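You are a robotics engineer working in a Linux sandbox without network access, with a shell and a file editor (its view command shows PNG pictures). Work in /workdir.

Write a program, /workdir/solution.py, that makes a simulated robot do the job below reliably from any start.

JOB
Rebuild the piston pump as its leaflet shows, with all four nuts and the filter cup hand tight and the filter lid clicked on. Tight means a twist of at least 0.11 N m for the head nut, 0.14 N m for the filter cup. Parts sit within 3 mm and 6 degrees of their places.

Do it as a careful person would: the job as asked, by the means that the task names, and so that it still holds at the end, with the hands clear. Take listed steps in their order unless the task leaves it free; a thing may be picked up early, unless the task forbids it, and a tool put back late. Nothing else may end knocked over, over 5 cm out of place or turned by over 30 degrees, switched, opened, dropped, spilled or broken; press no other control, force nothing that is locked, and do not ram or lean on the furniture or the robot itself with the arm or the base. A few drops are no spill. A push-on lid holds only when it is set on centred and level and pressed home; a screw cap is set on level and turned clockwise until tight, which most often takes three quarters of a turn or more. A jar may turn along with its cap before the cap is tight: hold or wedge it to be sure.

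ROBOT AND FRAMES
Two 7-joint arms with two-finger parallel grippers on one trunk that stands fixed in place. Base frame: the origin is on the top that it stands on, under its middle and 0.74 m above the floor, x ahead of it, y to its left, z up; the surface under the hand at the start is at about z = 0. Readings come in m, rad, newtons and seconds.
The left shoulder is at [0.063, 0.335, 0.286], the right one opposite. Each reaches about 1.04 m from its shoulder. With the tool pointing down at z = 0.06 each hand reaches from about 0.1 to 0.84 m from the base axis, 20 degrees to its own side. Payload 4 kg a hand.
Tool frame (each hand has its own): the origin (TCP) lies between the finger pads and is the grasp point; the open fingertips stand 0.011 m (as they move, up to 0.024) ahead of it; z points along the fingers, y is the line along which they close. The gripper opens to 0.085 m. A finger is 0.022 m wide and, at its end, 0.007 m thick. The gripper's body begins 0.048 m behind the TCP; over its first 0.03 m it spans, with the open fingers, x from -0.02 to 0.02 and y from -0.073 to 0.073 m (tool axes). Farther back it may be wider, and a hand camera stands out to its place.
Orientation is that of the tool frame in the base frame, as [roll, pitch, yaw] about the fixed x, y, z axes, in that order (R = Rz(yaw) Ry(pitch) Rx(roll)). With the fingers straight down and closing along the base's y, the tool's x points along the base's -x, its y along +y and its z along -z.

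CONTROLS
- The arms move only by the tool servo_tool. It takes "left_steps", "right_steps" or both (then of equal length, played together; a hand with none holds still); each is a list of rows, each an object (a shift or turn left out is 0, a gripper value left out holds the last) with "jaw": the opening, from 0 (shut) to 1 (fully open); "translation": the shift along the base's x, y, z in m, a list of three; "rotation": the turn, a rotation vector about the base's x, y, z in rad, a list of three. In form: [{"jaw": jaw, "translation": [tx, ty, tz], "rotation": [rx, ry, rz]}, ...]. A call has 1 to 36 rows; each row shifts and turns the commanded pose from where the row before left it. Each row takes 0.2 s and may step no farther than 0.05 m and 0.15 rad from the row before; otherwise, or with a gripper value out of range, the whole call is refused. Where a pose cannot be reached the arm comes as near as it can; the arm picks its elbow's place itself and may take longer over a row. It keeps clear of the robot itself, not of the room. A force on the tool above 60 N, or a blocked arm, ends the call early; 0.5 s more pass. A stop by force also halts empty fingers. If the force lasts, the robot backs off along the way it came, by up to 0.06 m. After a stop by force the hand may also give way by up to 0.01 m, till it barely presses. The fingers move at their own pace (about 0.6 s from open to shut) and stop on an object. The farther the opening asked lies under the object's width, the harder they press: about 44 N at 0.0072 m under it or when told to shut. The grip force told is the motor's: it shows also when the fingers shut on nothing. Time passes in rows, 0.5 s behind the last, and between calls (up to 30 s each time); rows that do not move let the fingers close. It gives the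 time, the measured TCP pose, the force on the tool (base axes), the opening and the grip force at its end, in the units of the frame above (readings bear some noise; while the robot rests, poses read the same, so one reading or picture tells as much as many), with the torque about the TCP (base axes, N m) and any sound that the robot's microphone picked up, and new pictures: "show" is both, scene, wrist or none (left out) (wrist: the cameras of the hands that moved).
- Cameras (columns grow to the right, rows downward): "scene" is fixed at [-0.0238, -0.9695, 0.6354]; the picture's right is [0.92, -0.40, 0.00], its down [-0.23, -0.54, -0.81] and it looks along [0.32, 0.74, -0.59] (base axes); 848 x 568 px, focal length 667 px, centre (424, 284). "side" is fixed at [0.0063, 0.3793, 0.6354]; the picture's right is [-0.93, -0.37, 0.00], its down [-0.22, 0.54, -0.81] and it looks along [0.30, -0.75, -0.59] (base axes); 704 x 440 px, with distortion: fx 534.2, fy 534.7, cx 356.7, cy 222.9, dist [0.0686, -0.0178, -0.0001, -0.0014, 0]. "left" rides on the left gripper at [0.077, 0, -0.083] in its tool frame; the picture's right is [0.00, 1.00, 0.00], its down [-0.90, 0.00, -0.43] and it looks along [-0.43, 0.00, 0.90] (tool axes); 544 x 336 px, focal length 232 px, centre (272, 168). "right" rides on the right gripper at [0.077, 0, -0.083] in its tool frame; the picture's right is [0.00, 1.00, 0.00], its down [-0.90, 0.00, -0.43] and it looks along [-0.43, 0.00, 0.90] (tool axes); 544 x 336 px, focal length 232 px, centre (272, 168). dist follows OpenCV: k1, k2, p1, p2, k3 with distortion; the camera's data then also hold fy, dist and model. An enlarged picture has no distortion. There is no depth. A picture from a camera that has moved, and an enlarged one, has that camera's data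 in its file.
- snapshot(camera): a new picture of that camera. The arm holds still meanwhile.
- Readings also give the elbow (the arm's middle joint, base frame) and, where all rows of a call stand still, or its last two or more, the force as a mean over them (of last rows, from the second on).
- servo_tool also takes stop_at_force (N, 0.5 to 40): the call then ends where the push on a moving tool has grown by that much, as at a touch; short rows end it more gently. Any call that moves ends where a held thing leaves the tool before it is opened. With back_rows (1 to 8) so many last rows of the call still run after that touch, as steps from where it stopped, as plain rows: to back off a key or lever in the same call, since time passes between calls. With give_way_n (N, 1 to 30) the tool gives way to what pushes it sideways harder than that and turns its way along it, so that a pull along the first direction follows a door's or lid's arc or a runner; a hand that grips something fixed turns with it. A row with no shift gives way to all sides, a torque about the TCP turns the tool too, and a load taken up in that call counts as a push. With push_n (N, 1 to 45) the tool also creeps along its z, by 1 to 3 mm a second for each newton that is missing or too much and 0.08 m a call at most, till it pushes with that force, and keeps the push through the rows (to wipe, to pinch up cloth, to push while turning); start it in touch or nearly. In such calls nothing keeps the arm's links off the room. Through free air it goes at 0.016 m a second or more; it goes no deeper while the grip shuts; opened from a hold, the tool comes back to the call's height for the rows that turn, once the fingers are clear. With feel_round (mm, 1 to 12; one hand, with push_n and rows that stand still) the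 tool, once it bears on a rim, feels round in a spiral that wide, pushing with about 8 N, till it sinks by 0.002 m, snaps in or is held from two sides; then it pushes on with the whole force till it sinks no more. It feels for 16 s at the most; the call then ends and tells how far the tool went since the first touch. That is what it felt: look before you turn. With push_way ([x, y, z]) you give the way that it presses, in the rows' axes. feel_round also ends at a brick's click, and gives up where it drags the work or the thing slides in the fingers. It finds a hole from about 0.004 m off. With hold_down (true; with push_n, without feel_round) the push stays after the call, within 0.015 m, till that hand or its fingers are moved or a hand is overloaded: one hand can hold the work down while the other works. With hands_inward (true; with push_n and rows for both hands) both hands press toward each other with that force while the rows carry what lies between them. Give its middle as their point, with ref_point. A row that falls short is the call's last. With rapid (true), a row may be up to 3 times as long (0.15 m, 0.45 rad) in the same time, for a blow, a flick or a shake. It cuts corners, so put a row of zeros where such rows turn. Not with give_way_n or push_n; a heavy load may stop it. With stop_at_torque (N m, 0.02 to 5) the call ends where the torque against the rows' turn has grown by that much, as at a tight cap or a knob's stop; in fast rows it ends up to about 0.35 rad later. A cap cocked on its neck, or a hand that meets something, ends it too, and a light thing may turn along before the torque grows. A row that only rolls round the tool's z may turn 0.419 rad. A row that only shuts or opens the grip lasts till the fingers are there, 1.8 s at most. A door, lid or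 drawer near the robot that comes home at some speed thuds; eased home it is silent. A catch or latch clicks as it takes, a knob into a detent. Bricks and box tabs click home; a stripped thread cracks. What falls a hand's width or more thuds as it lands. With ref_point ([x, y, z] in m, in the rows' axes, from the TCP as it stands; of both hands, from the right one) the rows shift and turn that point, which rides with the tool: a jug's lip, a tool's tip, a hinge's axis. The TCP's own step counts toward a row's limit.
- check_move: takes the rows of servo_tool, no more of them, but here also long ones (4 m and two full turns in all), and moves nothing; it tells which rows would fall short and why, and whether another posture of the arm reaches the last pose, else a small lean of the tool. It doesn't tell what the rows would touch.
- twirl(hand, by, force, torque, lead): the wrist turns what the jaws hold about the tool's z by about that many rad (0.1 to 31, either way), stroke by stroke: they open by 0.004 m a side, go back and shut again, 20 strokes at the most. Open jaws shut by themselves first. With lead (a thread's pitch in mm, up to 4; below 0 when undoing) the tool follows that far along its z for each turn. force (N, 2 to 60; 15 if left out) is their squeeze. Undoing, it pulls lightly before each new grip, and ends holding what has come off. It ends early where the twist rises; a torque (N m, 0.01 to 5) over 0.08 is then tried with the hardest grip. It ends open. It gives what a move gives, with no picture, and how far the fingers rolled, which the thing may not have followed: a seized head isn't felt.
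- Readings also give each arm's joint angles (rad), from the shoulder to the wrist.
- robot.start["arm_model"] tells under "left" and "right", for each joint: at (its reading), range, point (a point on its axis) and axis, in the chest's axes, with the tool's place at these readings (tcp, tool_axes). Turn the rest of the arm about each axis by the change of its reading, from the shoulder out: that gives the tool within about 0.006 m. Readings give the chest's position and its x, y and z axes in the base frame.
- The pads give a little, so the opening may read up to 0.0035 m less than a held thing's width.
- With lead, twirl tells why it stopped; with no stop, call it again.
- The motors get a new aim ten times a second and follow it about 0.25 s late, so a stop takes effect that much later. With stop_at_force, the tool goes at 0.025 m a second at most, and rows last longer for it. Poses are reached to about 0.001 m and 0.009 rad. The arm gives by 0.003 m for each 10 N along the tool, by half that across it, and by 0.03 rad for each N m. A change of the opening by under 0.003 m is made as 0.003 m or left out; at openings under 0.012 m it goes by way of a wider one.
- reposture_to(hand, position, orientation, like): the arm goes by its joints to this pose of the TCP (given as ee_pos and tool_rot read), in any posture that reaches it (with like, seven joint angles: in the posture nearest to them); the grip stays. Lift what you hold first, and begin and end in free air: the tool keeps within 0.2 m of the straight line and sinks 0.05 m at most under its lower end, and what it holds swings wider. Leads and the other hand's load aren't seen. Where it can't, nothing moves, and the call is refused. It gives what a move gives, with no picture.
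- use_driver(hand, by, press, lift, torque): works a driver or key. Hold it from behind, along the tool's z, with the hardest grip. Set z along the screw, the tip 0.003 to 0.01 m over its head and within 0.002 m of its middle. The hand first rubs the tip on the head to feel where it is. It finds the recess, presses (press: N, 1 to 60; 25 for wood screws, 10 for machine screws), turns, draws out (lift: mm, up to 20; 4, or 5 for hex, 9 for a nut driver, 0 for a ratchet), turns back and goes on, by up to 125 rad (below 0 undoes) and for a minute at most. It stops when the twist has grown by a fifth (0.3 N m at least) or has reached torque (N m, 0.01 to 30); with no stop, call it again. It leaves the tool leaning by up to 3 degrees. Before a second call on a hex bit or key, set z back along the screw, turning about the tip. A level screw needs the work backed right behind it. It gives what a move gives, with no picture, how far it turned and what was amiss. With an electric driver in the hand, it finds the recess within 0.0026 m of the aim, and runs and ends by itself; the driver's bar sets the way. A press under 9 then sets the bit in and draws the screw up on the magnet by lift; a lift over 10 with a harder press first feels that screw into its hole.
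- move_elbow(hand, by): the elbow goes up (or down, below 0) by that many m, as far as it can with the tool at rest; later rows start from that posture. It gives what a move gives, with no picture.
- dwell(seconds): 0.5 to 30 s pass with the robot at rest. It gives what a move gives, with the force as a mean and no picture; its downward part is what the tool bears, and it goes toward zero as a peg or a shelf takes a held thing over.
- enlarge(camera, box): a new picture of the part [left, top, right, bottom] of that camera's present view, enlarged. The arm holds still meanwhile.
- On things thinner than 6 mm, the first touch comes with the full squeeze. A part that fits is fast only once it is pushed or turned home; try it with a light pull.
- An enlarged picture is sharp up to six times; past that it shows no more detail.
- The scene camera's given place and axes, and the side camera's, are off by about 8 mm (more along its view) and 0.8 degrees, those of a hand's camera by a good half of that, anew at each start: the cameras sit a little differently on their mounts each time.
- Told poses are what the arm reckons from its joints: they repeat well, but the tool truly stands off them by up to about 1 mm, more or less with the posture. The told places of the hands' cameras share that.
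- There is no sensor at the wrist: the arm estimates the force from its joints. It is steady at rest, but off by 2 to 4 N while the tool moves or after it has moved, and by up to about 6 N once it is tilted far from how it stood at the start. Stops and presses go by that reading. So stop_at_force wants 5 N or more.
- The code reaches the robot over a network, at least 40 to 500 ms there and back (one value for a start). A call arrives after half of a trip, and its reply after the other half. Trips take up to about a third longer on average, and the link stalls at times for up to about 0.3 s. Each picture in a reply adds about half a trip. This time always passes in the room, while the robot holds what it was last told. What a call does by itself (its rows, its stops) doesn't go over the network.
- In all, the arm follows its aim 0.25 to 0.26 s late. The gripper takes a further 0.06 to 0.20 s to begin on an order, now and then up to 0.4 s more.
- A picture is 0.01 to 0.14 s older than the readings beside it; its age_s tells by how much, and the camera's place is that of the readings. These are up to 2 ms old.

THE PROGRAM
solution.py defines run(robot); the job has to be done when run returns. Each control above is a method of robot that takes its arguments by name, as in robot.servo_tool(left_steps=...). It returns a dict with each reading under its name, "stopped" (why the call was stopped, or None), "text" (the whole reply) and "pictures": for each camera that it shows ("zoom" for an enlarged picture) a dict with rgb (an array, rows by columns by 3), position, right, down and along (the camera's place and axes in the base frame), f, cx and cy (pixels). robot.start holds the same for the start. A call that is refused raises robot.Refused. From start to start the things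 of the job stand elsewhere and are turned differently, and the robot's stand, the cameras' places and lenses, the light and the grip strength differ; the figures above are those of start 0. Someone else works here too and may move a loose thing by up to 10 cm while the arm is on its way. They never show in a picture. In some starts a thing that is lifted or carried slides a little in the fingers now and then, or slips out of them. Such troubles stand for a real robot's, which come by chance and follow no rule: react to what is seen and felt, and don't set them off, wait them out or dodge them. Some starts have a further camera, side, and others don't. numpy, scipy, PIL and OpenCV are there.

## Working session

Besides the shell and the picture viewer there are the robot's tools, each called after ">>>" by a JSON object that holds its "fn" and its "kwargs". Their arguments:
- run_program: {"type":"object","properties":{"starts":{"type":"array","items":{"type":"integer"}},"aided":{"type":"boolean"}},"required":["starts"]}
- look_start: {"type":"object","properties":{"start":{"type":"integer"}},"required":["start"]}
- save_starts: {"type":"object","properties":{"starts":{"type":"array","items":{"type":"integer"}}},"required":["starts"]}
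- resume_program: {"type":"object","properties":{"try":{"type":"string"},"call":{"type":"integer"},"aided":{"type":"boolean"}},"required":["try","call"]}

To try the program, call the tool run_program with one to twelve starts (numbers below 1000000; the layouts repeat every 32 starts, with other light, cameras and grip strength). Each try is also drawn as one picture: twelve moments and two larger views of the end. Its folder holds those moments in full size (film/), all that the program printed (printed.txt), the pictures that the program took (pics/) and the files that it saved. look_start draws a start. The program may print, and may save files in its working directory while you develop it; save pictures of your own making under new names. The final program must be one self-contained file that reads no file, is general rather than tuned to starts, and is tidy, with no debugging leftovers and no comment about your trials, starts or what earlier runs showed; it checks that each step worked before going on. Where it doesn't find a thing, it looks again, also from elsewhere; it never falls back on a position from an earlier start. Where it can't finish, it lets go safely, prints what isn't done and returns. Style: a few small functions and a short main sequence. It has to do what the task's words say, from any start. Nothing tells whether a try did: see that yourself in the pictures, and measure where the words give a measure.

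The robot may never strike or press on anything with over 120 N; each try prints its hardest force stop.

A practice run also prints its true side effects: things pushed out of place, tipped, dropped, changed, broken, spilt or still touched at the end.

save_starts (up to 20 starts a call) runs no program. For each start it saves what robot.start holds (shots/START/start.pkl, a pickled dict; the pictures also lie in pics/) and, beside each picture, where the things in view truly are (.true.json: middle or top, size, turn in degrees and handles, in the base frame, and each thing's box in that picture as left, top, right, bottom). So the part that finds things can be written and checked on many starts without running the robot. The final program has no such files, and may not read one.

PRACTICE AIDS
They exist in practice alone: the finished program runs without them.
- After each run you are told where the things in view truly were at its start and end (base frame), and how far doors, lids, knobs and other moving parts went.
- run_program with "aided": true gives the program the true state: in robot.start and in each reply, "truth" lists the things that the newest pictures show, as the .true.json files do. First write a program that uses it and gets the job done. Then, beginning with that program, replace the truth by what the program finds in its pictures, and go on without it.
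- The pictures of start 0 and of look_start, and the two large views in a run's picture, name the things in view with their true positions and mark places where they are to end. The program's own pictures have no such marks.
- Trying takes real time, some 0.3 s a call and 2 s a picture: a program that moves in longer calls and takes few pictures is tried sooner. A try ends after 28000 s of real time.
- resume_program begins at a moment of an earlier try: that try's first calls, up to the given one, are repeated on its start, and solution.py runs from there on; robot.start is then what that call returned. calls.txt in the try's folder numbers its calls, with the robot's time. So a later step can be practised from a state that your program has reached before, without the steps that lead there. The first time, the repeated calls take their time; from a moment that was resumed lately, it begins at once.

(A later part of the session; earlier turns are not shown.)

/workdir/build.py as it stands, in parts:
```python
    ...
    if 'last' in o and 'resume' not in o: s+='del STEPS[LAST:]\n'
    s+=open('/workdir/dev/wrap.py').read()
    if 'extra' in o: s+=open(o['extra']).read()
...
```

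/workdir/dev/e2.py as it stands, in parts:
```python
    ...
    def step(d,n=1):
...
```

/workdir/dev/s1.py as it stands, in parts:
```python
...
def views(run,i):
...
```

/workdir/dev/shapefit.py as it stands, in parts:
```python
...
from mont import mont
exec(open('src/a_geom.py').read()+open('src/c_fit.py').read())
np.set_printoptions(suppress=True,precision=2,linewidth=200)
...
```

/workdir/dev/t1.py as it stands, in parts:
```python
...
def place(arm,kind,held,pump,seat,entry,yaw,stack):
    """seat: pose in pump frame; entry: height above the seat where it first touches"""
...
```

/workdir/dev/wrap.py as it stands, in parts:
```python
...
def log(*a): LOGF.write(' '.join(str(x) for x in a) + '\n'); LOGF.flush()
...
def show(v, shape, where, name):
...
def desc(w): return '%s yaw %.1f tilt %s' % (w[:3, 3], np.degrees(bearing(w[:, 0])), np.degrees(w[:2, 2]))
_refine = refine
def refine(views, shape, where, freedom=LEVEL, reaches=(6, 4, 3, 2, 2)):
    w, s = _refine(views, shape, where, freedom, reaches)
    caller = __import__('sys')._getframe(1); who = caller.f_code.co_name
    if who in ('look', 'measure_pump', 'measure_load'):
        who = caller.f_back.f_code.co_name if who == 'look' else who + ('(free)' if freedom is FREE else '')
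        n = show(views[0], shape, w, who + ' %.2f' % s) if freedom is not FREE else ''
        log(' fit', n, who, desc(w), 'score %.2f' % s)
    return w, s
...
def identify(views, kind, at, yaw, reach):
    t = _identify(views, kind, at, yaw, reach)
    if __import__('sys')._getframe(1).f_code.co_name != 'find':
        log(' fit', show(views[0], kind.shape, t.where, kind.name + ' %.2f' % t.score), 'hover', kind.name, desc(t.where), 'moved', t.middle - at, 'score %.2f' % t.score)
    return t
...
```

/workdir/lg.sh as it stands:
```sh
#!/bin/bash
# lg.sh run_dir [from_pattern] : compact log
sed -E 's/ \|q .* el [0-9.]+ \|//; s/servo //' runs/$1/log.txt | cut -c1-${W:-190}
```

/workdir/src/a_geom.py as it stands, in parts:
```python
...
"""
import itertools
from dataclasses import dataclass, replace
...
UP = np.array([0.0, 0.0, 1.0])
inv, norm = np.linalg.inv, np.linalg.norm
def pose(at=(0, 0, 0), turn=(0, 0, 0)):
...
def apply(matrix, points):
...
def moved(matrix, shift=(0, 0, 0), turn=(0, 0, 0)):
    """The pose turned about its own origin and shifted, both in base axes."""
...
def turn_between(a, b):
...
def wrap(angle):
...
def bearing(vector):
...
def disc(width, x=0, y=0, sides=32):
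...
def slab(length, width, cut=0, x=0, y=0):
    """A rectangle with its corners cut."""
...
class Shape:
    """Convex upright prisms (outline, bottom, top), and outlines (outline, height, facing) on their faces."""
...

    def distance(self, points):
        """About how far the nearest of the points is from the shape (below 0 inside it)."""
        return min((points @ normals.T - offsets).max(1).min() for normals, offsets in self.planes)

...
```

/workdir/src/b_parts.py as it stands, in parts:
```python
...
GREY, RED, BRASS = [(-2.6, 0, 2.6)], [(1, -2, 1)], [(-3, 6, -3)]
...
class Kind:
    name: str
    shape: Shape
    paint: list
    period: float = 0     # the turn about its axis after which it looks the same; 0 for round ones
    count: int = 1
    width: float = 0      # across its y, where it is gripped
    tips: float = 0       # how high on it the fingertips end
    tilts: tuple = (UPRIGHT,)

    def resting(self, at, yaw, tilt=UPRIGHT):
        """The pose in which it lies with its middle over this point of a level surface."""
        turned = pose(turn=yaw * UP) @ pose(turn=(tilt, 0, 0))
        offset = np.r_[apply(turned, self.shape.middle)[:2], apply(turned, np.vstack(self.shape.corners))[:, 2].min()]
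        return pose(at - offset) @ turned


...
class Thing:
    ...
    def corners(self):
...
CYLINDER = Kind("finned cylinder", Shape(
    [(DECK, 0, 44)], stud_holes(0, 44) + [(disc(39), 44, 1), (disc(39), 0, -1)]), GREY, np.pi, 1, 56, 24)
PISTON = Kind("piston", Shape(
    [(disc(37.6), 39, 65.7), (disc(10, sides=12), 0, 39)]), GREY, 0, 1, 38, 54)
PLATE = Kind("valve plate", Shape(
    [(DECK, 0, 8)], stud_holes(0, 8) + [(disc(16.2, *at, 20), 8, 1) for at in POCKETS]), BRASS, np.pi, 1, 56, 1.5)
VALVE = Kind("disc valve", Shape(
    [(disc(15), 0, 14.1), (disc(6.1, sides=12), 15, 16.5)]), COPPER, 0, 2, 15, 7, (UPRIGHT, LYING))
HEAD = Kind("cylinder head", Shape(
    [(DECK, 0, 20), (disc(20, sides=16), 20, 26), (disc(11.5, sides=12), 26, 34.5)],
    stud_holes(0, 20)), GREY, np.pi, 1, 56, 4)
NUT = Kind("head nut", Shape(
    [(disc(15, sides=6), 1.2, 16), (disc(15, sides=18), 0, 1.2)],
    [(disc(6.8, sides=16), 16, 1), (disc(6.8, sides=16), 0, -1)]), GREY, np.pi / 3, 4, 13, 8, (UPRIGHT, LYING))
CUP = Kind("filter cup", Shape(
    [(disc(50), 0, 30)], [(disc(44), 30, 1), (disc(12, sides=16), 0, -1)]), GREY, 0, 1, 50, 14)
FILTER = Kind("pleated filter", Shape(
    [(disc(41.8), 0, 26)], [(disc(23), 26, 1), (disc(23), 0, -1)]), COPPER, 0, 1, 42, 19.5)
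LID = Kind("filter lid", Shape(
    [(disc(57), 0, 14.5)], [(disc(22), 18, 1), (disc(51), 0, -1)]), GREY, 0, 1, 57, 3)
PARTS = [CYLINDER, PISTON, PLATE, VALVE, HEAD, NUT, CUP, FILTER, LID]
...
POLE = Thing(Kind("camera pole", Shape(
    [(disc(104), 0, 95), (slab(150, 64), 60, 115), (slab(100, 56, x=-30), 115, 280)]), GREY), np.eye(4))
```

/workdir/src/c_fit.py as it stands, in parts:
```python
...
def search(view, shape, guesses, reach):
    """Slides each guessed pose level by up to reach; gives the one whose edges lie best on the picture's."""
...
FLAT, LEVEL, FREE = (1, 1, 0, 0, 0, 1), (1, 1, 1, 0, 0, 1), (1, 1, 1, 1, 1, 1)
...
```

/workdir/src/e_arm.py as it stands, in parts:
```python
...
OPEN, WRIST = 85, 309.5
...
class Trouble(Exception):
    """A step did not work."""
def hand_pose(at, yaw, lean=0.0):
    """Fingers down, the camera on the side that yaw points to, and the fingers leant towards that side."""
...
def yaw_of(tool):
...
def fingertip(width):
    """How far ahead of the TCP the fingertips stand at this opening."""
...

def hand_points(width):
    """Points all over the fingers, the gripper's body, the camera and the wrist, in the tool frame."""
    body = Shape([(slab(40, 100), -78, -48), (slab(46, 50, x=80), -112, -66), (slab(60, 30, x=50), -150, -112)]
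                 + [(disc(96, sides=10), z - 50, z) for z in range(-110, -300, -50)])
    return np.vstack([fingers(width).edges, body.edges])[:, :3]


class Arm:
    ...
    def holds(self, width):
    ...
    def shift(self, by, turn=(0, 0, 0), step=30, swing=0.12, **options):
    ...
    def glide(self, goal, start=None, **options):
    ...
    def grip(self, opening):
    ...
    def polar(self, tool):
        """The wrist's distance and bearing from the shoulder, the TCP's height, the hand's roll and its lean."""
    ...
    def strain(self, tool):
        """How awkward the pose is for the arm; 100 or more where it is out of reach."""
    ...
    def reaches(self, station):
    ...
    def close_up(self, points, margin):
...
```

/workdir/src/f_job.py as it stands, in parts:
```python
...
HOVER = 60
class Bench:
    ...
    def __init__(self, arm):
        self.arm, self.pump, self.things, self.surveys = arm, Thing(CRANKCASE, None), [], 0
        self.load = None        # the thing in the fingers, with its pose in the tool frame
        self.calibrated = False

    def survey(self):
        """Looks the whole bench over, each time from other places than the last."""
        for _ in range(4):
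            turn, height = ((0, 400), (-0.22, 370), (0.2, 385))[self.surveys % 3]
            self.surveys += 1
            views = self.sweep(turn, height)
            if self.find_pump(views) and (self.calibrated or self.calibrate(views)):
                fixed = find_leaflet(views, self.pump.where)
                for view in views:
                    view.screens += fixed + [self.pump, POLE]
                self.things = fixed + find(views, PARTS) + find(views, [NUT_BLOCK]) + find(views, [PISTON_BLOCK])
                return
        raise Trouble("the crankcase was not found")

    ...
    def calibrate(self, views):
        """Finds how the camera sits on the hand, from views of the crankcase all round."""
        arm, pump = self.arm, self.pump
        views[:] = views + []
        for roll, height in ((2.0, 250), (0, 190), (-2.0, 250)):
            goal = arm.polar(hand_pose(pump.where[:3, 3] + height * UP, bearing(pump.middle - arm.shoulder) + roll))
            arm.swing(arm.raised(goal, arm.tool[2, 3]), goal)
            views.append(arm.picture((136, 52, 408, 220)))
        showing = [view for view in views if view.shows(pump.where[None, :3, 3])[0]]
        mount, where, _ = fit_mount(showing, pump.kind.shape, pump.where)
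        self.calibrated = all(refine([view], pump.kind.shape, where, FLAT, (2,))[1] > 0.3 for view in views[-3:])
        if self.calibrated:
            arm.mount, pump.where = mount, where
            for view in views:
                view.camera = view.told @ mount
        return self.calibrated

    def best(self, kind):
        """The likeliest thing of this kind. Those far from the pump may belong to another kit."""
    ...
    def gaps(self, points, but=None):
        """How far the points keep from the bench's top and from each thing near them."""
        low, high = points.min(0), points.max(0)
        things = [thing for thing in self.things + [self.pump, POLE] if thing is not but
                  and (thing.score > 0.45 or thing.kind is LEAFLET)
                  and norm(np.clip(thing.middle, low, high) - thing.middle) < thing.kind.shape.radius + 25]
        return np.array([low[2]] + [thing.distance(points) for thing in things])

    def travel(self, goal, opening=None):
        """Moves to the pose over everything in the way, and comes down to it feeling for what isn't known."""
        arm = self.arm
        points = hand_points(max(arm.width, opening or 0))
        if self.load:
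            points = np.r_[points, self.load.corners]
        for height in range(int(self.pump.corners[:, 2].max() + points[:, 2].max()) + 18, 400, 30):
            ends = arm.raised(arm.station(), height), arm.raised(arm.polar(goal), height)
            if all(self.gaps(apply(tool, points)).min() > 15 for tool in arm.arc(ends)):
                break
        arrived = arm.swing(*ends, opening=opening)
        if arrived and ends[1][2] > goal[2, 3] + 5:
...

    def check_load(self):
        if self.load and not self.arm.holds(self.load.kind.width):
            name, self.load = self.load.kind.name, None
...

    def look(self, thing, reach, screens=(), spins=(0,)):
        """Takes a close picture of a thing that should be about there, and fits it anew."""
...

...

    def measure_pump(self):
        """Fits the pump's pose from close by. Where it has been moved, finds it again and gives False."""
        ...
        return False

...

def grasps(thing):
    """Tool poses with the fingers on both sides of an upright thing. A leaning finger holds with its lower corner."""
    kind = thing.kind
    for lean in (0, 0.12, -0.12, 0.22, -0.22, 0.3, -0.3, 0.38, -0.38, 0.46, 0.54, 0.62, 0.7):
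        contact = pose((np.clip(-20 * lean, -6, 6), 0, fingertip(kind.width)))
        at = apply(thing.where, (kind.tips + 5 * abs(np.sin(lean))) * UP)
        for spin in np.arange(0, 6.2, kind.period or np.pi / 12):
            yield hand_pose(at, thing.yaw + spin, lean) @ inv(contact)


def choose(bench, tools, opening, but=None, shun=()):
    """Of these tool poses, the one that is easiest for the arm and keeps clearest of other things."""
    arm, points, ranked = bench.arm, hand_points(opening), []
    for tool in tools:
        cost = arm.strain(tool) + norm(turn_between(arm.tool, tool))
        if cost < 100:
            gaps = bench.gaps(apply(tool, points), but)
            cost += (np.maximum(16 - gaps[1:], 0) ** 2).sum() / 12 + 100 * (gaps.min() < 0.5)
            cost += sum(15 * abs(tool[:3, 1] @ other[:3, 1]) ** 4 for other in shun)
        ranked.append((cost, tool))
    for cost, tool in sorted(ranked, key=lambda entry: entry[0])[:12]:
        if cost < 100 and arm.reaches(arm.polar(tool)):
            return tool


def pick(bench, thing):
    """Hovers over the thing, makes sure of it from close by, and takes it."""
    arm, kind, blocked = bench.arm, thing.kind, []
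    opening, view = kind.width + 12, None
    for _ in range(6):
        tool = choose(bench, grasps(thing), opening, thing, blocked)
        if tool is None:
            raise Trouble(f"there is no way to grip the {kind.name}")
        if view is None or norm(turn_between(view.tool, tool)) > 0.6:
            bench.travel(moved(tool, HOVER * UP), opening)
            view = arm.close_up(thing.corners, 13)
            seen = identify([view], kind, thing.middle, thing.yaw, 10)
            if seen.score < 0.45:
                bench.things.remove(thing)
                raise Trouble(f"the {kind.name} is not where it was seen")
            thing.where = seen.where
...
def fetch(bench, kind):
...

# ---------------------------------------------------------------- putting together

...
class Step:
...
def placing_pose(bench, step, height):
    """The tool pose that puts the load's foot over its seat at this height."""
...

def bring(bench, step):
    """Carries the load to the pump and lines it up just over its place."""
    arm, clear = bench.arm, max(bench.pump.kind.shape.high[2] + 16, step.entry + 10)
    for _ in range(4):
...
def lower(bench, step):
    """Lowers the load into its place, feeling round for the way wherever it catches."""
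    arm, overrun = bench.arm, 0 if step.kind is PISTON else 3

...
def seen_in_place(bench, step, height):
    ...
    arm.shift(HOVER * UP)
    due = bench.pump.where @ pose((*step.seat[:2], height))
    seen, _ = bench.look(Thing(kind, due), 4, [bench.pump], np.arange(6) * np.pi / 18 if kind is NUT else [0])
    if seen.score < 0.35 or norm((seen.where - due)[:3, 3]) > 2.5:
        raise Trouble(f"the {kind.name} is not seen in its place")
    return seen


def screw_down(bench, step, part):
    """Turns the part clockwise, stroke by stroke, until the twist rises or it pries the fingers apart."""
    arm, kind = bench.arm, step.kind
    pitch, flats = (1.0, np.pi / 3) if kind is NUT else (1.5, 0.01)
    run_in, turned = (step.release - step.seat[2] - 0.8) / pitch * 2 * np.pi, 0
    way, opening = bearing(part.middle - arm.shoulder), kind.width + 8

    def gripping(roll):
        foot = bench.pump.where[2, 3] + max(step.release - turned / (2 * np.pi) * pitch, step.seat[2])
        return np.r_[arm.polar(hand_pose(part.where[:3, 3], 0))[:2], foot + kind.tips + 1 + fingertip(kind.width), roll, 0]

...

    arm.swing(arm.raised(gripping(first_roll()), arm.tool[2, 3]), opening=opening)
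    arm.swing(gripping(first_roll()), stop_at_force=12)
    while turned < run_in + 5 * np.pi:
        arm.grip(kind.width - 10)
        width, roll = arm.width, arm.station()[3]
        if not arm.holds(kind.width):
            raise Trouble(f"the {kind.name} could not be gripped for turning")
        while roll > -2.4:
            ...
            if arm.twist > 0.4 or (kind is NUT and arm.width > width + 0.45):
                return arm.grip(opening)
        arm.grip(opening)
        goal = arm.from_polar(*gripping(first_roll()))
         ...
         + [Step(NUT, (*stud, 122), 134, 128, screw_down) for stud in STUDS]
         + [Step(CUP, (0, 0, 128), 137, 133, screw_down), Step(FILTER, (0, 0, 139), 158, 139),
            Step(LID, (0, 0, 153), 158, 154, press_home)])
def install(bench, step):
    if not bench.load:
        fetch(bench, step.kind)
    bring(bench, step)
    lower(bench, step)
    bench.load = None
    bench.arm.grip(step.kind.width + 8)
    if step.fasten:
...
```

```bash
cd /workdir; python - <<'E'
import re
def sub(f,*pairs):
    s=open(f).read()
    for a,b in zip(pairs[::2],pairs[1::2]):
        assert a in s,(f,a); s=s.replace(a,b)
    open(f,'w').write(s)
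open('/workdir/dev/sub.py','w').write('''def sub(f,*pairs):
    f='/workdir/'+f; s=open(f).read()
    for a,b in zip(pairs[::2],pairs[1::2]):
        assert a in s,(f,a); s=s.replace(a,b)
    open(f,'w').write(s)
def cut(f,a,b,new):
    f='/workdir/'+f; s=open(f).read(); i=s.index(a); j=s.index(b,i+1) if b else len(s); open(f,'w').write(s[:i]+new+s[j:])
''')
E
cd dev; python - <<'E'
from sub import *
sub('src/b_parts.py',
"    width: float = 0      # across its y, where it is gripped\n","",
"GREY, np.pi, 1, 56, 24)","GREY, np.pi, 1, 24)",
"[(disc(37.6), 39, 65.7), (disc(10, sides=12), 0, 39)]), GREY, 0, 1, 38, 54)","[(disc(36.9), 61.3, 65.8), (disc(37.6), 55.8, 61.3), (disc(37.6), 39.7, 55.8), (disc(10, sides=12), 0, 39.7)]),\n    GREY, 0, 1, 54)",
"BRASS, np.pi, 1, 56, 1.5)","BRASS, np.pi, 1, 1.5)","COPPER, 0, 2, 15, 7,","COPPER, 0, 2, 6,","GREY, np.pi, 1, 56, 4)","GREY, np.pi, 1, 4)",
"np.pi / 3, 4, 13, 8,","np.pi / 3, 4, 6,","GREY, 0, 1, 50, 14)","GREY, 0, 1, 12)","COPPER, 0, 1, 42, 19.5)","COPPER, 0, 1, 17)","GREY, 0, 1, 57, 3)","GREY, 0, 1, 3)",
'''    def distance(self, points):
        return self.kind''','''    def width(self, tool):
        """How wide its main body is between the fingers of a hand in this pose."""
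        return np.ptp(apply(self.where, self.kind.shape.corners[0]) @ tool[:3, 1])

    def distance(self, points):
        return self.kind''')
sub('src/e_arm.py',
"    body = Shape([(slab(40, 100), -78, -48), ","    body = Shape([(slab(40, width + 20), -78, fingertip(width) - 38), ")
sub('src/f_job.py',
"        self.calibrated = False\n","        self.fixed, self.calibrated = [POLE], False\n",
"                fixed = find_leaflet","                leaflet = find_leaflet","view.screens += fixed + ","view.screens += leaflet + ","self.things = fixed + ","self.things = leaflet + ",
"        views[:] = views + []\n","",
"for thing in self.things + [self.pump, POLE] if","for thing in self.things + self.fixed + [self.pump] if",
"self.arm.holds(self.load.kind.width)","self.arm.holds(self.load.width(np.eye(4)))",
"    bench.load = None\n    bench.arm.grip(step.kind.width + 8)","    bench.release()",
"way, opening = bearing(part.middle - arm.shoulder), kind.width + 8","way, size = bearing(part.middle - arm.shoulder), part.width(part.where)",
"foot + kind.tips + 1 + fingertip(kind.width)","foot + tips + fingertip(size)",
"pitch, flats = (1.0, np.pi / 3) if kind is NUT else (1.5, 0.01)","pitch, flats, tips = (1.0, np.pi / 3, 9) if kind is NUT else (1.5, 0.01, 15)",
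"arm.tool[2, 3]), opening=opening)","arm.tool[2, 3]), opening=size + 8)",
"arm.grip(kind.width - 10)","arm.grip(size - 12)","        if not arm.holds(kind.width):\n            raise","        if not arm.holds(size):\n            raise",
"return arm.grip(opening)\n        arm.grip(opening)","return arm.grip(size + 8)\n        arm.grip(size + 8)",
"Step(FILTER, (0, 0, 139), 158, 139)","Step(FILTER, (0, 0, 139), 158, 141.5)",
"arm, overrun = bench.arm, 0 if step.kind is PISTON else 3","arm, overrun = bench.arm, 0 if step.kind in (PISTON, FILTER) else 3",
"    if not bench.load:\n        fetch(bench, step.kind)\n","    fetch(bench, step)\n")
cut('src/f_job.py',"    def look(self, thing","    def measure_pump",'''    def release(self):
        self.load = None
        self.arm.grip(self.arm.width + 9)

    def measure_load(self):
        """Looks how the load sits in the fingers, in which it may have slid and turned. Gives the tool's pose."""
        self.check_load()
        kind, expected = self.load.kind, Thing(self.load.kind, self.arm.tool @ self.load.where)
        view = self.arm.close_up(expected.corners, 8)
        where, score = refine([view], kind.shape, search(view, kind.shape, [expected.where], 5))
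        tilted, tilted_score = refine([view], kind.shape, where, FREE)
        if max(score, tilted_score) < 0.6:
            slid = [moved(expected.where, -drop * UP, turn * view.tool[:3, 1])
                    for drop in np.arange(0, 18, 2) for turn in (0, -0.1, 0.1, -0.22, 0.22)]
            tilted, tilted_score = max(refine([view], kind.shape, search(view, kind.shape, slid, 6), FREE),
                                       (tilted, tilted_score), key=lambda fit: fit[1])
        tilt = norm(turn_between(where, tilted)[:2])
        if tilted_score > score + (0.04 if tilt > 0.01 + 0.5 / kind.shape.radius else 0.2):
            where, score = tilted, tilted_score
        if score < 0.33:
            raise Trouble(f"the {kind.name} was not recognised in the fingers")
        self.load.where = inv(view.tool) @ where
        return view.tool

''')
cut('src/f_job.py',"def grasps(thing)","# ---------------------------------------------------------------- putting together",'''def grasps(thing):
    """Tool poses with the fingers on both sides of an upright thing. A leaning finger holds with its lower corner."""
    kind = thing.kind
    for spin in np.arange(0, 6.2, min(kind.period, np.pi / 2) or np.pi / 12):
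        for lean in (0, 0.12, -0.12, 0.22, -0.22, 0.3, -0.3, 0.38, -0.38, 0.46, 0.54, 0.62, 0.7):
            tips = hand_pose(apply(thing.where, (kind.tips + 5 * abs(np.sin(lean))) * UP), thing.yaw + spin, lean)
            yield tips @ pose((np.clip(20 * lean, -6, 6), 0, -fingertip(thing.width(tips))))


def choose(bench, options, but=None):
    """Of these options (tool pose, opening, cost), the one that is easiest for the arm and clearest of other things."""
    arm, ranked = bench.arm, []
    for tool, opening, cost in options:
        cost += arm.strain(tool) + norm(turn_between(arm.tool, tool))
        if cost < 100:
            gaps = bench.gaps(apply(tool, hand_points(round(opening))), but)
            cost += min((np.maximum(14 - gaps[1:], 0) ** 2).sum() / 12, 60) + 100 * (gaps.min() < 0.5)
            ranked.append((cost, tool))
    for cost, tool in sorted(ranked, key=lambda entry: entry[0])[:12]:
        if cost < 100 and arm.reaches(arm.polar(tool)):
            return tool
    raise Trouble("the hand finds no way to the place")


def recognise(bench, thing):
    """Makes sure of a thing on the bench from close by. Gives the tool's pose."""
    view = bench.arm.close_up(thing.corners, 13)
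    view.screens.append(bench.pump)
    thing.where = identify([view], thing.kind, thing.middle, thing.yaw, 10).where
    where, score = refine([view], thing.kind.shape, thing.where)
    if score < 0.42 or norm((where - thing.where)[:3, 3]) > 6:
        bench.things.remove(thing)
        raise Trouble(f"the {thing.kind.name} is not where it was seen")
    return view.tool


def pick(bench, thing):
    """Hovers over the thing and takes it. Where a finger meets something, it tries another way round."""
    arm, kind, blocked, above = bench.arm, thing.kind, [], None

    def option(tool):
        width = thing.width(tool)
        return tool, min(width + 12, OPEN), 15 * (width > 70) + sum(15 * (tool[:3, 1] @ way) ** 4 for way in blocked)

    for _ in range(8):
        tool = choose(bench, map(option, grasps(thing)), thing)
        width, opening = thing.width(tool), option(tool)[1]
        if above is None or norm(turn_between(above, tool)) > 0.6:
            bench.travel(moved(tool, HOVER * UP), opening)
            above = recognise(bench, thing)
            continue
        arm.glide(moved(tool, 25 * UP), above)
        if arm.shift(-25 * UP, step=5, stop_at_force=8) or arm.tool[2, 3] < tool[2, 3] + 1.5:
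            arm.grip(width - 12)
            if arm.holds(width):
                spin = 0 if kind.period == np.pi else wrap(yaw_of(tool) - thing.yaw)
                bench.load = Thing(kind, inv(tool) @ thing.where @ pose(turn=spin * UP))
                bench.things.remove(thing)
                bench.fixed += [thing] if kind is PLATE else []     # its rest stays there
                arm.shift(40 * UP, step=15)
                return bench.check_load()
            arm.grip(opening)
        arm.shift(HOVER * UP)
        above, blocked = None, blocked + [tool[:3, 1]]
    raise Trouble(f"the {kind.name} could not be gripped")


def free_spots(bench):
    """The places round the pump that have most room and are easy to reach."""
    grid = bench.pump.where[:3, 3] * (1, 1, 0) + list(itertools.product(range(-200, 141, 20), range(-260, 261, 20), [0]))
    grid = [at for at in grid if 300 < norm((at - bench.arm.shoulder)[:2]) < 540]
    things = bench.things + bench.fixed + [bench.pump]
    return sorted(grid, key=lambda at: -min(thing.distance([at + 5 * UP]) for thing in things if thing.score > 0.3))[:6]


def set_down(bench):
    """Stands the load on a free spot of the bench, so that it can be gripped anew."""
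    arm, load = bench.arm, bench.load
    bench.measure_load()
    tool = choose(bench, [(load.kind.resting(at, yaw) @ inv(load.where), arm.width + 9, rank)
                          for rank, at in enumerate(free_spots(bench)) for yaw in np.arange(12) * np.pi / 6])
    bench.travel(moved(tool, 20 * UP))
    bench.measure_load()
    arm.shift(-((arm.tool @ load.where)[2, 3] + 4) * UP, step=2, stop_at_force=6)
    bench.check_load()
    bench.things.append(Thing(load.kind, arm.tool @ load.where))
    bench.release()
    arm.shift(HOVER * UP, step=10)


''')
cut('src/f_job.py',"def bring(bench, step)","    arm, clear",'''def fetch(bench, step):
    """Gets the step's part into the fingers, in a grip with which it can be put in."""
    for _ in range(5):
        if not bench.load:
            if not bench.best(step.kind):
                raise Trouble(f"no {step.kind.name} was found")
            pick(bench, bench.best(step.kind))
        tool = placing_pose(bench, step, step.release)
        if bench.arm.strain(tool) < 100 and bench.gaps(apply(tool, hand_points(round(bench.arm.width) + 9))).min() > -0.5:
            return
        set_down(bench)
    raise Trouble(f"the {step.kind.name} cannot be held so that it goes in")


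def bring(bench, step):
    """Carries the load to the pump and lines it up just over its place."""
''')
cut('src/f_job.py',"    due = bench.pump.where @ pose((*step.seat[:2], height))","def screw_down",'''    due = bench.pump.where @ pose((*step.seat[:2], height))
    view = arm.close_up(Thing(kind, due).corners, 7)
    view.screens.append(bench.pump)
    guesses = [moved(due, turn=spin * UP) for spin in np.arange(6 if kind is NUT else 1) * np.pi / 18]
    where, score = refine([view], kind.shape, search(view, kind.shape, guesses, 4))
    if score < 0.33 or norm((where - due)[:3, 3]) > 2.5:
        raise Trouble(f"the {kind.name} is not seen in its place")
    return Thing(kind, where)


''')
sub('src/e_arm.py',"def hand_points(width):","@functools.cache\ndef hand_points(width):")
sub('src/a_geom.py',"import itertools","import functools\nimport itertools")
sub('src/f_job.py',"points = hand_points(max(arm.width, opening or 0))","points = hand_points(round(max(arm.width, opening or 0)))")
sub('dev/wrap.py',"if who in ('look', 'measure_pump', 'measure_load'):\n        who = caller.f_back.f_code.co_name if who == 'look' else who + ('(free)' if freedom is FREE else '')","if who in ('seen_in_place', 'measure_pump', 'measure_load', 'recognise'):\n        who += '(free)' if freedom is FREE else ''",
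"if freedom is not FREE else ''\n","if freedom is not FREE or s > 0.5 > LASTS[0] else ''\n        LASTS[0] = s\n","_refine = refine","_refine = refine; LASTS = [0]",
"log(' fit', show(views[0], kind.shape, t.where, kind.name + ' %.2f' % t.score), 'hover'","log(' fit', 'hover'")
E
cd ..; python build.py last=7 keep=1
```

```text
1100 lines
```

>>> {"fn": "run_program", "kwargs": {"starts": [66,67,72,74]}}

```text
start 66: the program ran to its end; ended at 470 s after 219 calls; force stops 0; side effects: none; picture: runs/024_start66/film.png
truly, at the start (base frame, m): finned cylinder middle [0.27, 0.055, 0.022], turned 100.0 degrees; piston middle [0.538, 0.169, 0.033], turned 155.0 degrees; valve plate middle [0.371, 0.036, 0.016], turned -99.0 degrees; disc valve middle [0.297, -0.433, 0.008], turned 161.0 degrees; disc valve middle [0.142, 0.034, 0.008], turned 153.0 degrees; cylinder head middle [0.458, -0.004, 0.018], turned 101.0 degrees; pleated filter middle [0.379, -0.28, 0.013], turned 164.0 degrees; head nut middle [0.253, -0.089, 0.008], turned 118.0 degrees; head nut middle [0.151, -0.409, 0.008], turned -177.0 degrees; head nut middle [0.195, -0.142, 0.008], turned -84.0 degrees; head nut middle [0.49, -0.173, 0.008], turned 118.0 degrees; filter cup middle [0.459, -0.251, 0.015], turned -117.0 degrees; filter lid middle [0.374, -0.41, 0.009], turned 5.0 degrees; pump leaflet middle [0.617, -0.088, 0.133], turned -90.0 degrees; pump crankcase middle [0.338, -0.105, 0.067], turned -90.0 degrees; short plate rest middle [0.371, 0.036, 0.006], turned -99.0 degrees
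truly, at the end (base frame, m): finned cylinder middle [0.331, -0.105, 0.072], turned 90.0 degrees; piston middle [0.331, -0.104, 0.057], turned 151.0 degrees; valve plate middle [0.371, 0.036, 0.016], turned -99.0 degrees; disc valve middle [0.297, -0.433, 0.008], turned 161.0 degrees; disc valve middle [0.142, 0.034, 0.008], turned 153.0 degrees; cylinder head middle [0.458, -0.004, 0.018], turned 101.0 degrees; pleated filter middle [0.379, -0.28, 0.013], turned 164.0 degrees; head nut middle [0.253, -0.089, 0.008], turned 118.0 degrees; head nut middle [0.151, -0.409, 0.008], turned -177.0 degrees; head nut middle [0.195, -0.142, 0.008], turned -84.0 degrees; head nut middle [0.49, -0.173, 0.008], turned 118.0 degrees; filter cup middle [0.459, -0.251, 0.015], turned -117.0 degrees; filter lid middle [0.374, -0.41, 0.009], turned 5.0 degrees; short plate rest middle [0.371, 0.036, 0.006], turned -99.0 degrees; pump crankcase middle [0.338, -0.105, 0.067], turned -90.0 degrees; pump leaflet middle [0.617, -0.088, 0.133], turned -90.0 degrees
truly, parts that move: light switch rocker turns from -7 (shut) to 7 (open) degrees: 7 at the start, 7 to 7 on the way, 7 at the end

start 67: the program ran to its end; ended at 433 s after 226 calls; force stops 0; side effects: none; picture: runs/024_start67/film.png
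truly, at the start (base frame, m): finned cylinder middle [0.407, -0.084, 0.022], turned -95.0 degrees; piston middle [0.42, 0.081, 0.033], turned 78.0 degrees; valve plate middle [0.259, 0.085, 0.016], turned -119.0 degrees; disc valve middle [0.144, 0.015, 0.008], turned -29.0 degrees; disc valve middle [0.145, -0.383, 0.008], turned 124.0 degrees; cylinder head middle [0.072, 0.134, 0.018], turned 162.0 degrees; pleated filter middle [0.363, -0.199, 0.013], turned -179.0 degrees; head nut middle [0.429, -0.153, 0.008], turned 166.0 degrees; head nut middle [0.373, -0.383, 0.008], turned -25.0 degrees; head nut middle [0.406, -0.278, 0.008], turned -166.0 degrees; head nut middle [0.424, -0.351, 0.008], turned 28.0 degrees; filter cup middle [0.416, 0.007, 0.015], turned -169.0 degrees; filter lid middle [0.289, -0.371, 0.009], turned 179.0 degrees; pump leaflet middle [0.564, -0.055, 0.133], turned -90.0 degrees; pump crankcase middle [0.288, -0.055, 0.067], turned -90.0 degrees; short plate rest middle [0.259, 0.085, 0.006], turned -119.0 degrees
truly, at the end (base frame, m): finned cylinder middle [0.28, -0.054, 0.072], turned -90.0 degrees; piston middle [0.28, -0.054, 0.057], turned 75.0 degrees; valve plate middle [0.259, 0.085, 0.016], turned -119.0 degrees; disc valve middle [0.144, 0.015, 0.008], turned -29.0 degrees; disc valve middle [0.145, -0.383, 0.008], turned 124.0 degrees; cylinder head middle [0.072, 0.134, 0.018], turned 162.0 degrees; pleated filter middle [0.363, -0.199, 0.013], turned -179.0 degrees; head nut middle [0.429, -0.153, 0.008], turned 166.0 degrees; head nut middle [0.373, -0.383, 0.008], turned -25.0 degrees; head nut middle [0.406, -0.278, 0.008], turned -166.0 degrees; head nut middle [0.424, -0.351, 0.008], turned 28.0 degrees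; filter cup middle [0.416, 0.007, 0.015], turned -169.0 degrees; filter lid middle [0.289, -0.371, 0.009], turned 179.0 degrees; pump leaflet middle [0.564, -0.055, 0.133], turned -90.0 degrees; pump crankcase middle [0.288, -0.055, 0.067], turned -90.0 degrees; short plate rest middle [0.259, 0.085, 0.006], turned -119.0 degrees

start 72: the program ran to its end; ended at 487 s after 243 calls; force stops 0; side effects: none; picture: runs/024_start72/film.png
truly, at the start (base frame, m): finned cylinder middle [0.085, -0.128, 0.022], turned 171.0 degrees; piston middle [0.155, 0.006, 0.033], turned 84.0 degrees; valve plate middle [0.409, 0.037, 0.016], turned -107.0 degrees; disc valve middle [0.378, -0.077, 0.008], turned -19.0 degrees; disc valve middle [0.445, -0.224, 0.008], turned -123.0 degrees; cylinder head middle [0.205, 0.143, 0.018], turned 143.0 degrees; pleated filter middle [0.419, -0.129, 0.013], turned 100.0 degrees; head nut middle [0.177, -0.147, 0.008], turned -118.0 degrees; head nut middle [0.388, -0.275, 0.008], turned 122.0 degrees; head nut middle [0.137, -0.248, 0.008], turned -164.0 degrees; head nut middle [0.225, -0.38, 0.008], turned -72.0 degrees; filter cup middle [0.352, -0.203, 0.015], turned 87.0 degrees; filter lid middle [0.324, -0.327, 0.009], turned -26.0 degrees; pump leaflet middle [0.568, -0.067, 0.133], turned -90.0 degrees; pump crankcase middle [0.288, -0.055, 0.067], turned -90.0 degrees; short plate rest middle [0.409, 0.037, 0.006], turned -107.0 degrees
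truly, at the end (base frame, m): finned cylinder middle [0.28, -0.055, 0.072], turned -90.0 degrees; piston middle [0.281, -0.054, 0.057], turned 80.0 degrees; valve plate middle [0.409, 0.037, 0.016], turned -107.0 degrees; disc valve middle [0.378, -0.077, 0.008], turned -19.0 degrees; disc valve middle [0.445, -0.224, 0.008], turned -123.0 degrees; cylinder head middle [0.205, 0.143, 0.018], turned 143.0 degrees; pleated filter middle [0.419, -0.129, 0.013], turned 100.0 degrees; head nut middle [0.177, -0.147, 0.008], turned -118.0 degrees; head nut middle [0.388, -0.275, 0.008], turned 122.0 degrees; head nut middle [0.137, -0.248, 0.008], turned -164.0 degrees; head nut middle [0.225, -0.38, 0.008], turned -72.0 degrees; filter cup middle [0.352, -0.203, 0.015], turned 87.0 degrees; filter lid middle [0.324, -0.327, 0.009], turned -26.0 degrees; toothed steel ring middle [0.355, 0.53, 0.013], turned -83.0 degrees; clutch leaflet middle [0.564, 0.7, 0.133], turned -90.0 degrees; long plate rest middle [0.355, 0.46, 0.006], turned -90.0 degrees

start 74: the program ran to its end; ended at 582 s after 267 calls; force stops 0; side effects: none; picture: runs/024_start74/film.png
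truly, at the start (base frame, m): finned cylinder middle [0.137, -0.017, 0.022], turned 93.0 degrees; piston middle [0.447, 0.031, 0.033], turned -125.0 degrees; valve plate middle [0.377, 0.052, 0.016], turned -90.0 degrees; disc valve middle [0.324, 0.011, 0.008], turned -114.0 degrees; disc valve middle [0.3, -0.194, 0.008], turned -177.0 degrees; cylinder head middle [0.094, 0.101, 0.018], turned -62.0 degrees; pleated filter middle [0.084, -0.202, 0.013], turned 97.0 degrees; head nut middle [0.129, -0.099, 0.008], turned 148.0 degrees; head nut middle [0.195, -0.063, 0.008], turned -13.0 degrees; head nut middle [0.209, -0.127, 0.008], turned 173.0 degrees; head nut middle [0.484, -0.232, 0.008], turned 93.0 degrees; filter cup middle [0.444, -0.062, 0.015], turned -93.0 degrees; filter lid middle [0.463, -0.362, 0.009], turned 74.0 degrees; pump leaflet middle [0.614, -0.105, 0.133], turned -90.0 degrees; pump crankcase middle [0.338, -0.105, 0.067], turned -90.0 degrees; short plate rest middle [0.377, 0.052, 0.006], turned -90.0 degrees
truly, at the end (base frame, m): finned cylinder middle [0.326, -0.104, 0.072], turned 90.0 degrees; piston middle [0.326, -0.104, 0.057], turned -118.0 degrees; valve plate middle [0.377, 0.052, 0.016], turned -90.0 degrees; disc valve middle [0.324, 0.011, 0.008], turned -114.0 degrees; disc valve middle [0.3, -0.194, 0.008], turned -177.0 degrees; cylinder head middle [0.094, 0.101, 0.018], turned -62.0 degrees; pleated filter middle [0.084, -0.202, 0.013], turned 97.0 degrees; head nut middle [0.129, -0.099, 0.008], turned 148.0 degrees; head nut middle [0.195, -0.063, 0.008], turned -13.0 degrees; head nut middle [0.209, -0.127, 0.008], turned 173.0 degrees; head nut middle [0.484, -0.232, 0.008], turned 93.0 degrees; filter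 cup middle [0.444, -0.062, 0.015], turned -93.0 degrees; filter lid middle [0.463, -0.362, 0.009], turned 74.0 degrees; pump leaflet middle [0.614, -0.105, 0.133], turned -90.0 degrees; pump crankcase middle [0.333, -0.104, 0.067], turned -90.0 degrees; short plate rest middle [0.377, 0.052, 0.006], turned -90.0 degrees
```

```bash
cd /workdir; ./lg.sh 024_start66 | sed -n '/STEP 1/,$p' | grep -v found | head -34; for s in 67 72 74; do echo == $s; ./lg.sh 024_start$s | grep -E "PRINT|STEP|CRASH|check|REFUS" | uniq -c | head -12; done
```

```text
STEP 1 piston call 60 real 109
  #62 126.4 9  [534.5 164.7 167.1] F [0.7, 0.6, -0.3] Mz 0.01 w 49.5 0.1
  #63 128.6 1 {'stop_at_force': 14} [540.3 170.4 136.4] F [0.5, 0.2, 0.7] Mz -0.02 w 49.5 0.0
 fit hover piston [539.48 168.66   0.  ] yaw 2.0 tilt [0. 0.] moved [-0.77 -1.67  0.  ] score 0.57
 fit 13 recognise [539.49 168.48   0.43] yaw 2.2 tilt [0. 0.] score 0.58
  #66 131.5 2  [538.7 168.6 102.1] F [0.5, 1.2, -0.4] Mz 0.13 w 49.5 0.1
  #67 133.7 6 {'stop_at_force': 8} [538.3 168.8  77. ] F [-0.2, 1.7, -0.3] Mz 0.19 w 49.5 0.0
  #68 135.4 2  [538.6 169.   76.9] F [0.8, 1.5, 0.4] Mz 0.15 w 37.6 37.7
  #69 136.9 3  [538.4 168.4 116.6] F [1.3, -0.3, -2.1] Mz -0.06 w 37.6 38.1
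  #70 140.0 9  [331.5 -44.1 227.5] F [1.7, 1.3, -0.1] Mz 0.04 w 37.6 37.7
 fit 14 measure_load [333.24 -43.99 150.64] yaw -89.3 tilt [-0.2  -0.12] score 0.60
 fit  measure_load(free) [333.37 -44.   150.64] yaw -89.1 tilt [-0.37 -0.1 ] score 0.61
 fit 15 measure_pump [ 331.92 -104.25   -0.05] yaw 90.2 tilt [0. 0.] score 0.59
  #73 142.9 3  [ 330.9 -104.7  225.8] F [0.0, 0.6, -1.1] Mz 0.09 w 37.6 37.4
  #74 147.5 4 {'stop_at_force': 10} [ 330.7 -104.3  135.3] F [1.4, 2.3, -0.3] Mz -0.03 w 37.6 38.1
 fit 16 measure_load [ 331.78 -104.04   58.95] yaw -89.3 tilt [-0.08 -0.31] score 0.60
 fit  measure_load(free) [ 331.81 -104.32   59.  ] yaw -88.7 tilt [-0.12 -0.06] score 0.61
  #76 150.9 9 {'stop_at_force': 7} [ 330.5 -104.5  127.1] F [0.3, -0.3, -1.2] Mz 0.05 w 37.6 37.7
  #77 152.2 2 {'stop_at_force': 12} [ 331.1 -104.1  121.3] F [-0.1, 1.1, -0.9] Mz -0.03 w 37.6 37.7
  #78 153.7 3 {'stop_at_force': 7} [ 331.  -104.1  118.8] F [-0.3, 0.9, -0.9] Mz 0.02 w 37.6 38.2
 fit 17 measure_load [ 332.   -103.66   41.81] yaw -87.6 tilt [-0.03 -0.42] score 0.46
 fit  measure_load(free) [ 331.93 -103.35   41.73] yaw -87.6 tilt [ 0.03 -0.65] score 0.47
 fit  measure_load(free) [ 331.89 -103.36   41.74] yaw -87.4 tilt [ 0.08 -0.64] score 0.47
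  #80 156.0 2  [ 331.  -104.1  118.6] F [-0.3, 0.9, -0.2] Mz 0.02 w 46.4 0.0
  #81 157.5 3  [ 330.4 -104.6  179.1] F [-0.1, 0.9, -0.8] Mz 0.08 w 46.4 0.1
 fit 18 seen_in_place [ 331.92 -104.25   23.95] yaw 90.2 tilt [0. 0.] score 0.00
PRINT Trying again: the piston is not seen in its place.
  #83 159.9 2  [ 330.2 -104.6  178.5] F [0.0, 0.8, -0.8] Mz 0.09 w 85.1 0.1
SURVEY
  #84 161.8 5  [ 330.  -104.8  369.4] F [0.7, 1.5, -1.0] Mz 0.02 w 85.1 0.0
  #85 167.2 22  [ 78.8 -60.9 369.9] F [0.3, 0.9, -1.5] Mz 0.19 w 85.1 0.0
  #87 170.5 5  [ 262.4 -107.1  369.8] F [0.0, 0.8, -0.9] Mz 0.07 w 85.1 0.1
  #89 174.0 6  [295.7  87.7 370.8] F [0.2, 0.4, -0.1] Mz 0.04 w 85.1 0.0
  #91 177.8 7  [465.6 -63.6 369.7] F [1.2, 0.8, -3.1] Mz 0.0 w 85.1 0.1
== 67
      1 STEP 0 finned cylinder call 30 real 65
      1 STEP 1 piston call 56 real 94
      1 PRINT Trying again: the piston is not seen in its place.
      4 PRINT Trying again: the piston is not where it was seen.
      1 PRINT Stopped: the piston is not where it was seen. Not done: piston, valve plate, disc valve, disc valve, cylinder head, head nut.
== 72
      1 STEP 0 finned cylinder call 30 real 66
      1 PRINT Trying again: the finned cylinder is not where it was seen.
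      1 STEP 1 piston call 89 real 150
      1 PRINT Trying again: the piston is not seen in its place.
      3 PRINT Trying again: no piston was found.
      1 PRINT Trying again: the piston is not where it was seen.
      1 PRINT Stopped: no piston was found. Not done: piston, valve plate, disc valve, disc valve, cylinder head, head nut.
== 74
      1 STEP 0 finned cylinder call 30 real 64
      1 PRINT Trying again: the finned cylinder does not go into its place.
      1 STEP 1 piston call 95 real 188
      1 PRINT Trying again: the piston is not seen in its place.
      4 PRINT Trying again: the piston is not where it was seen.
      1 PRINT Stopped: the piston is not where it was seen. Not done: piston, valve plate, disc valve, disc valve, cylinder head, head nut.
```

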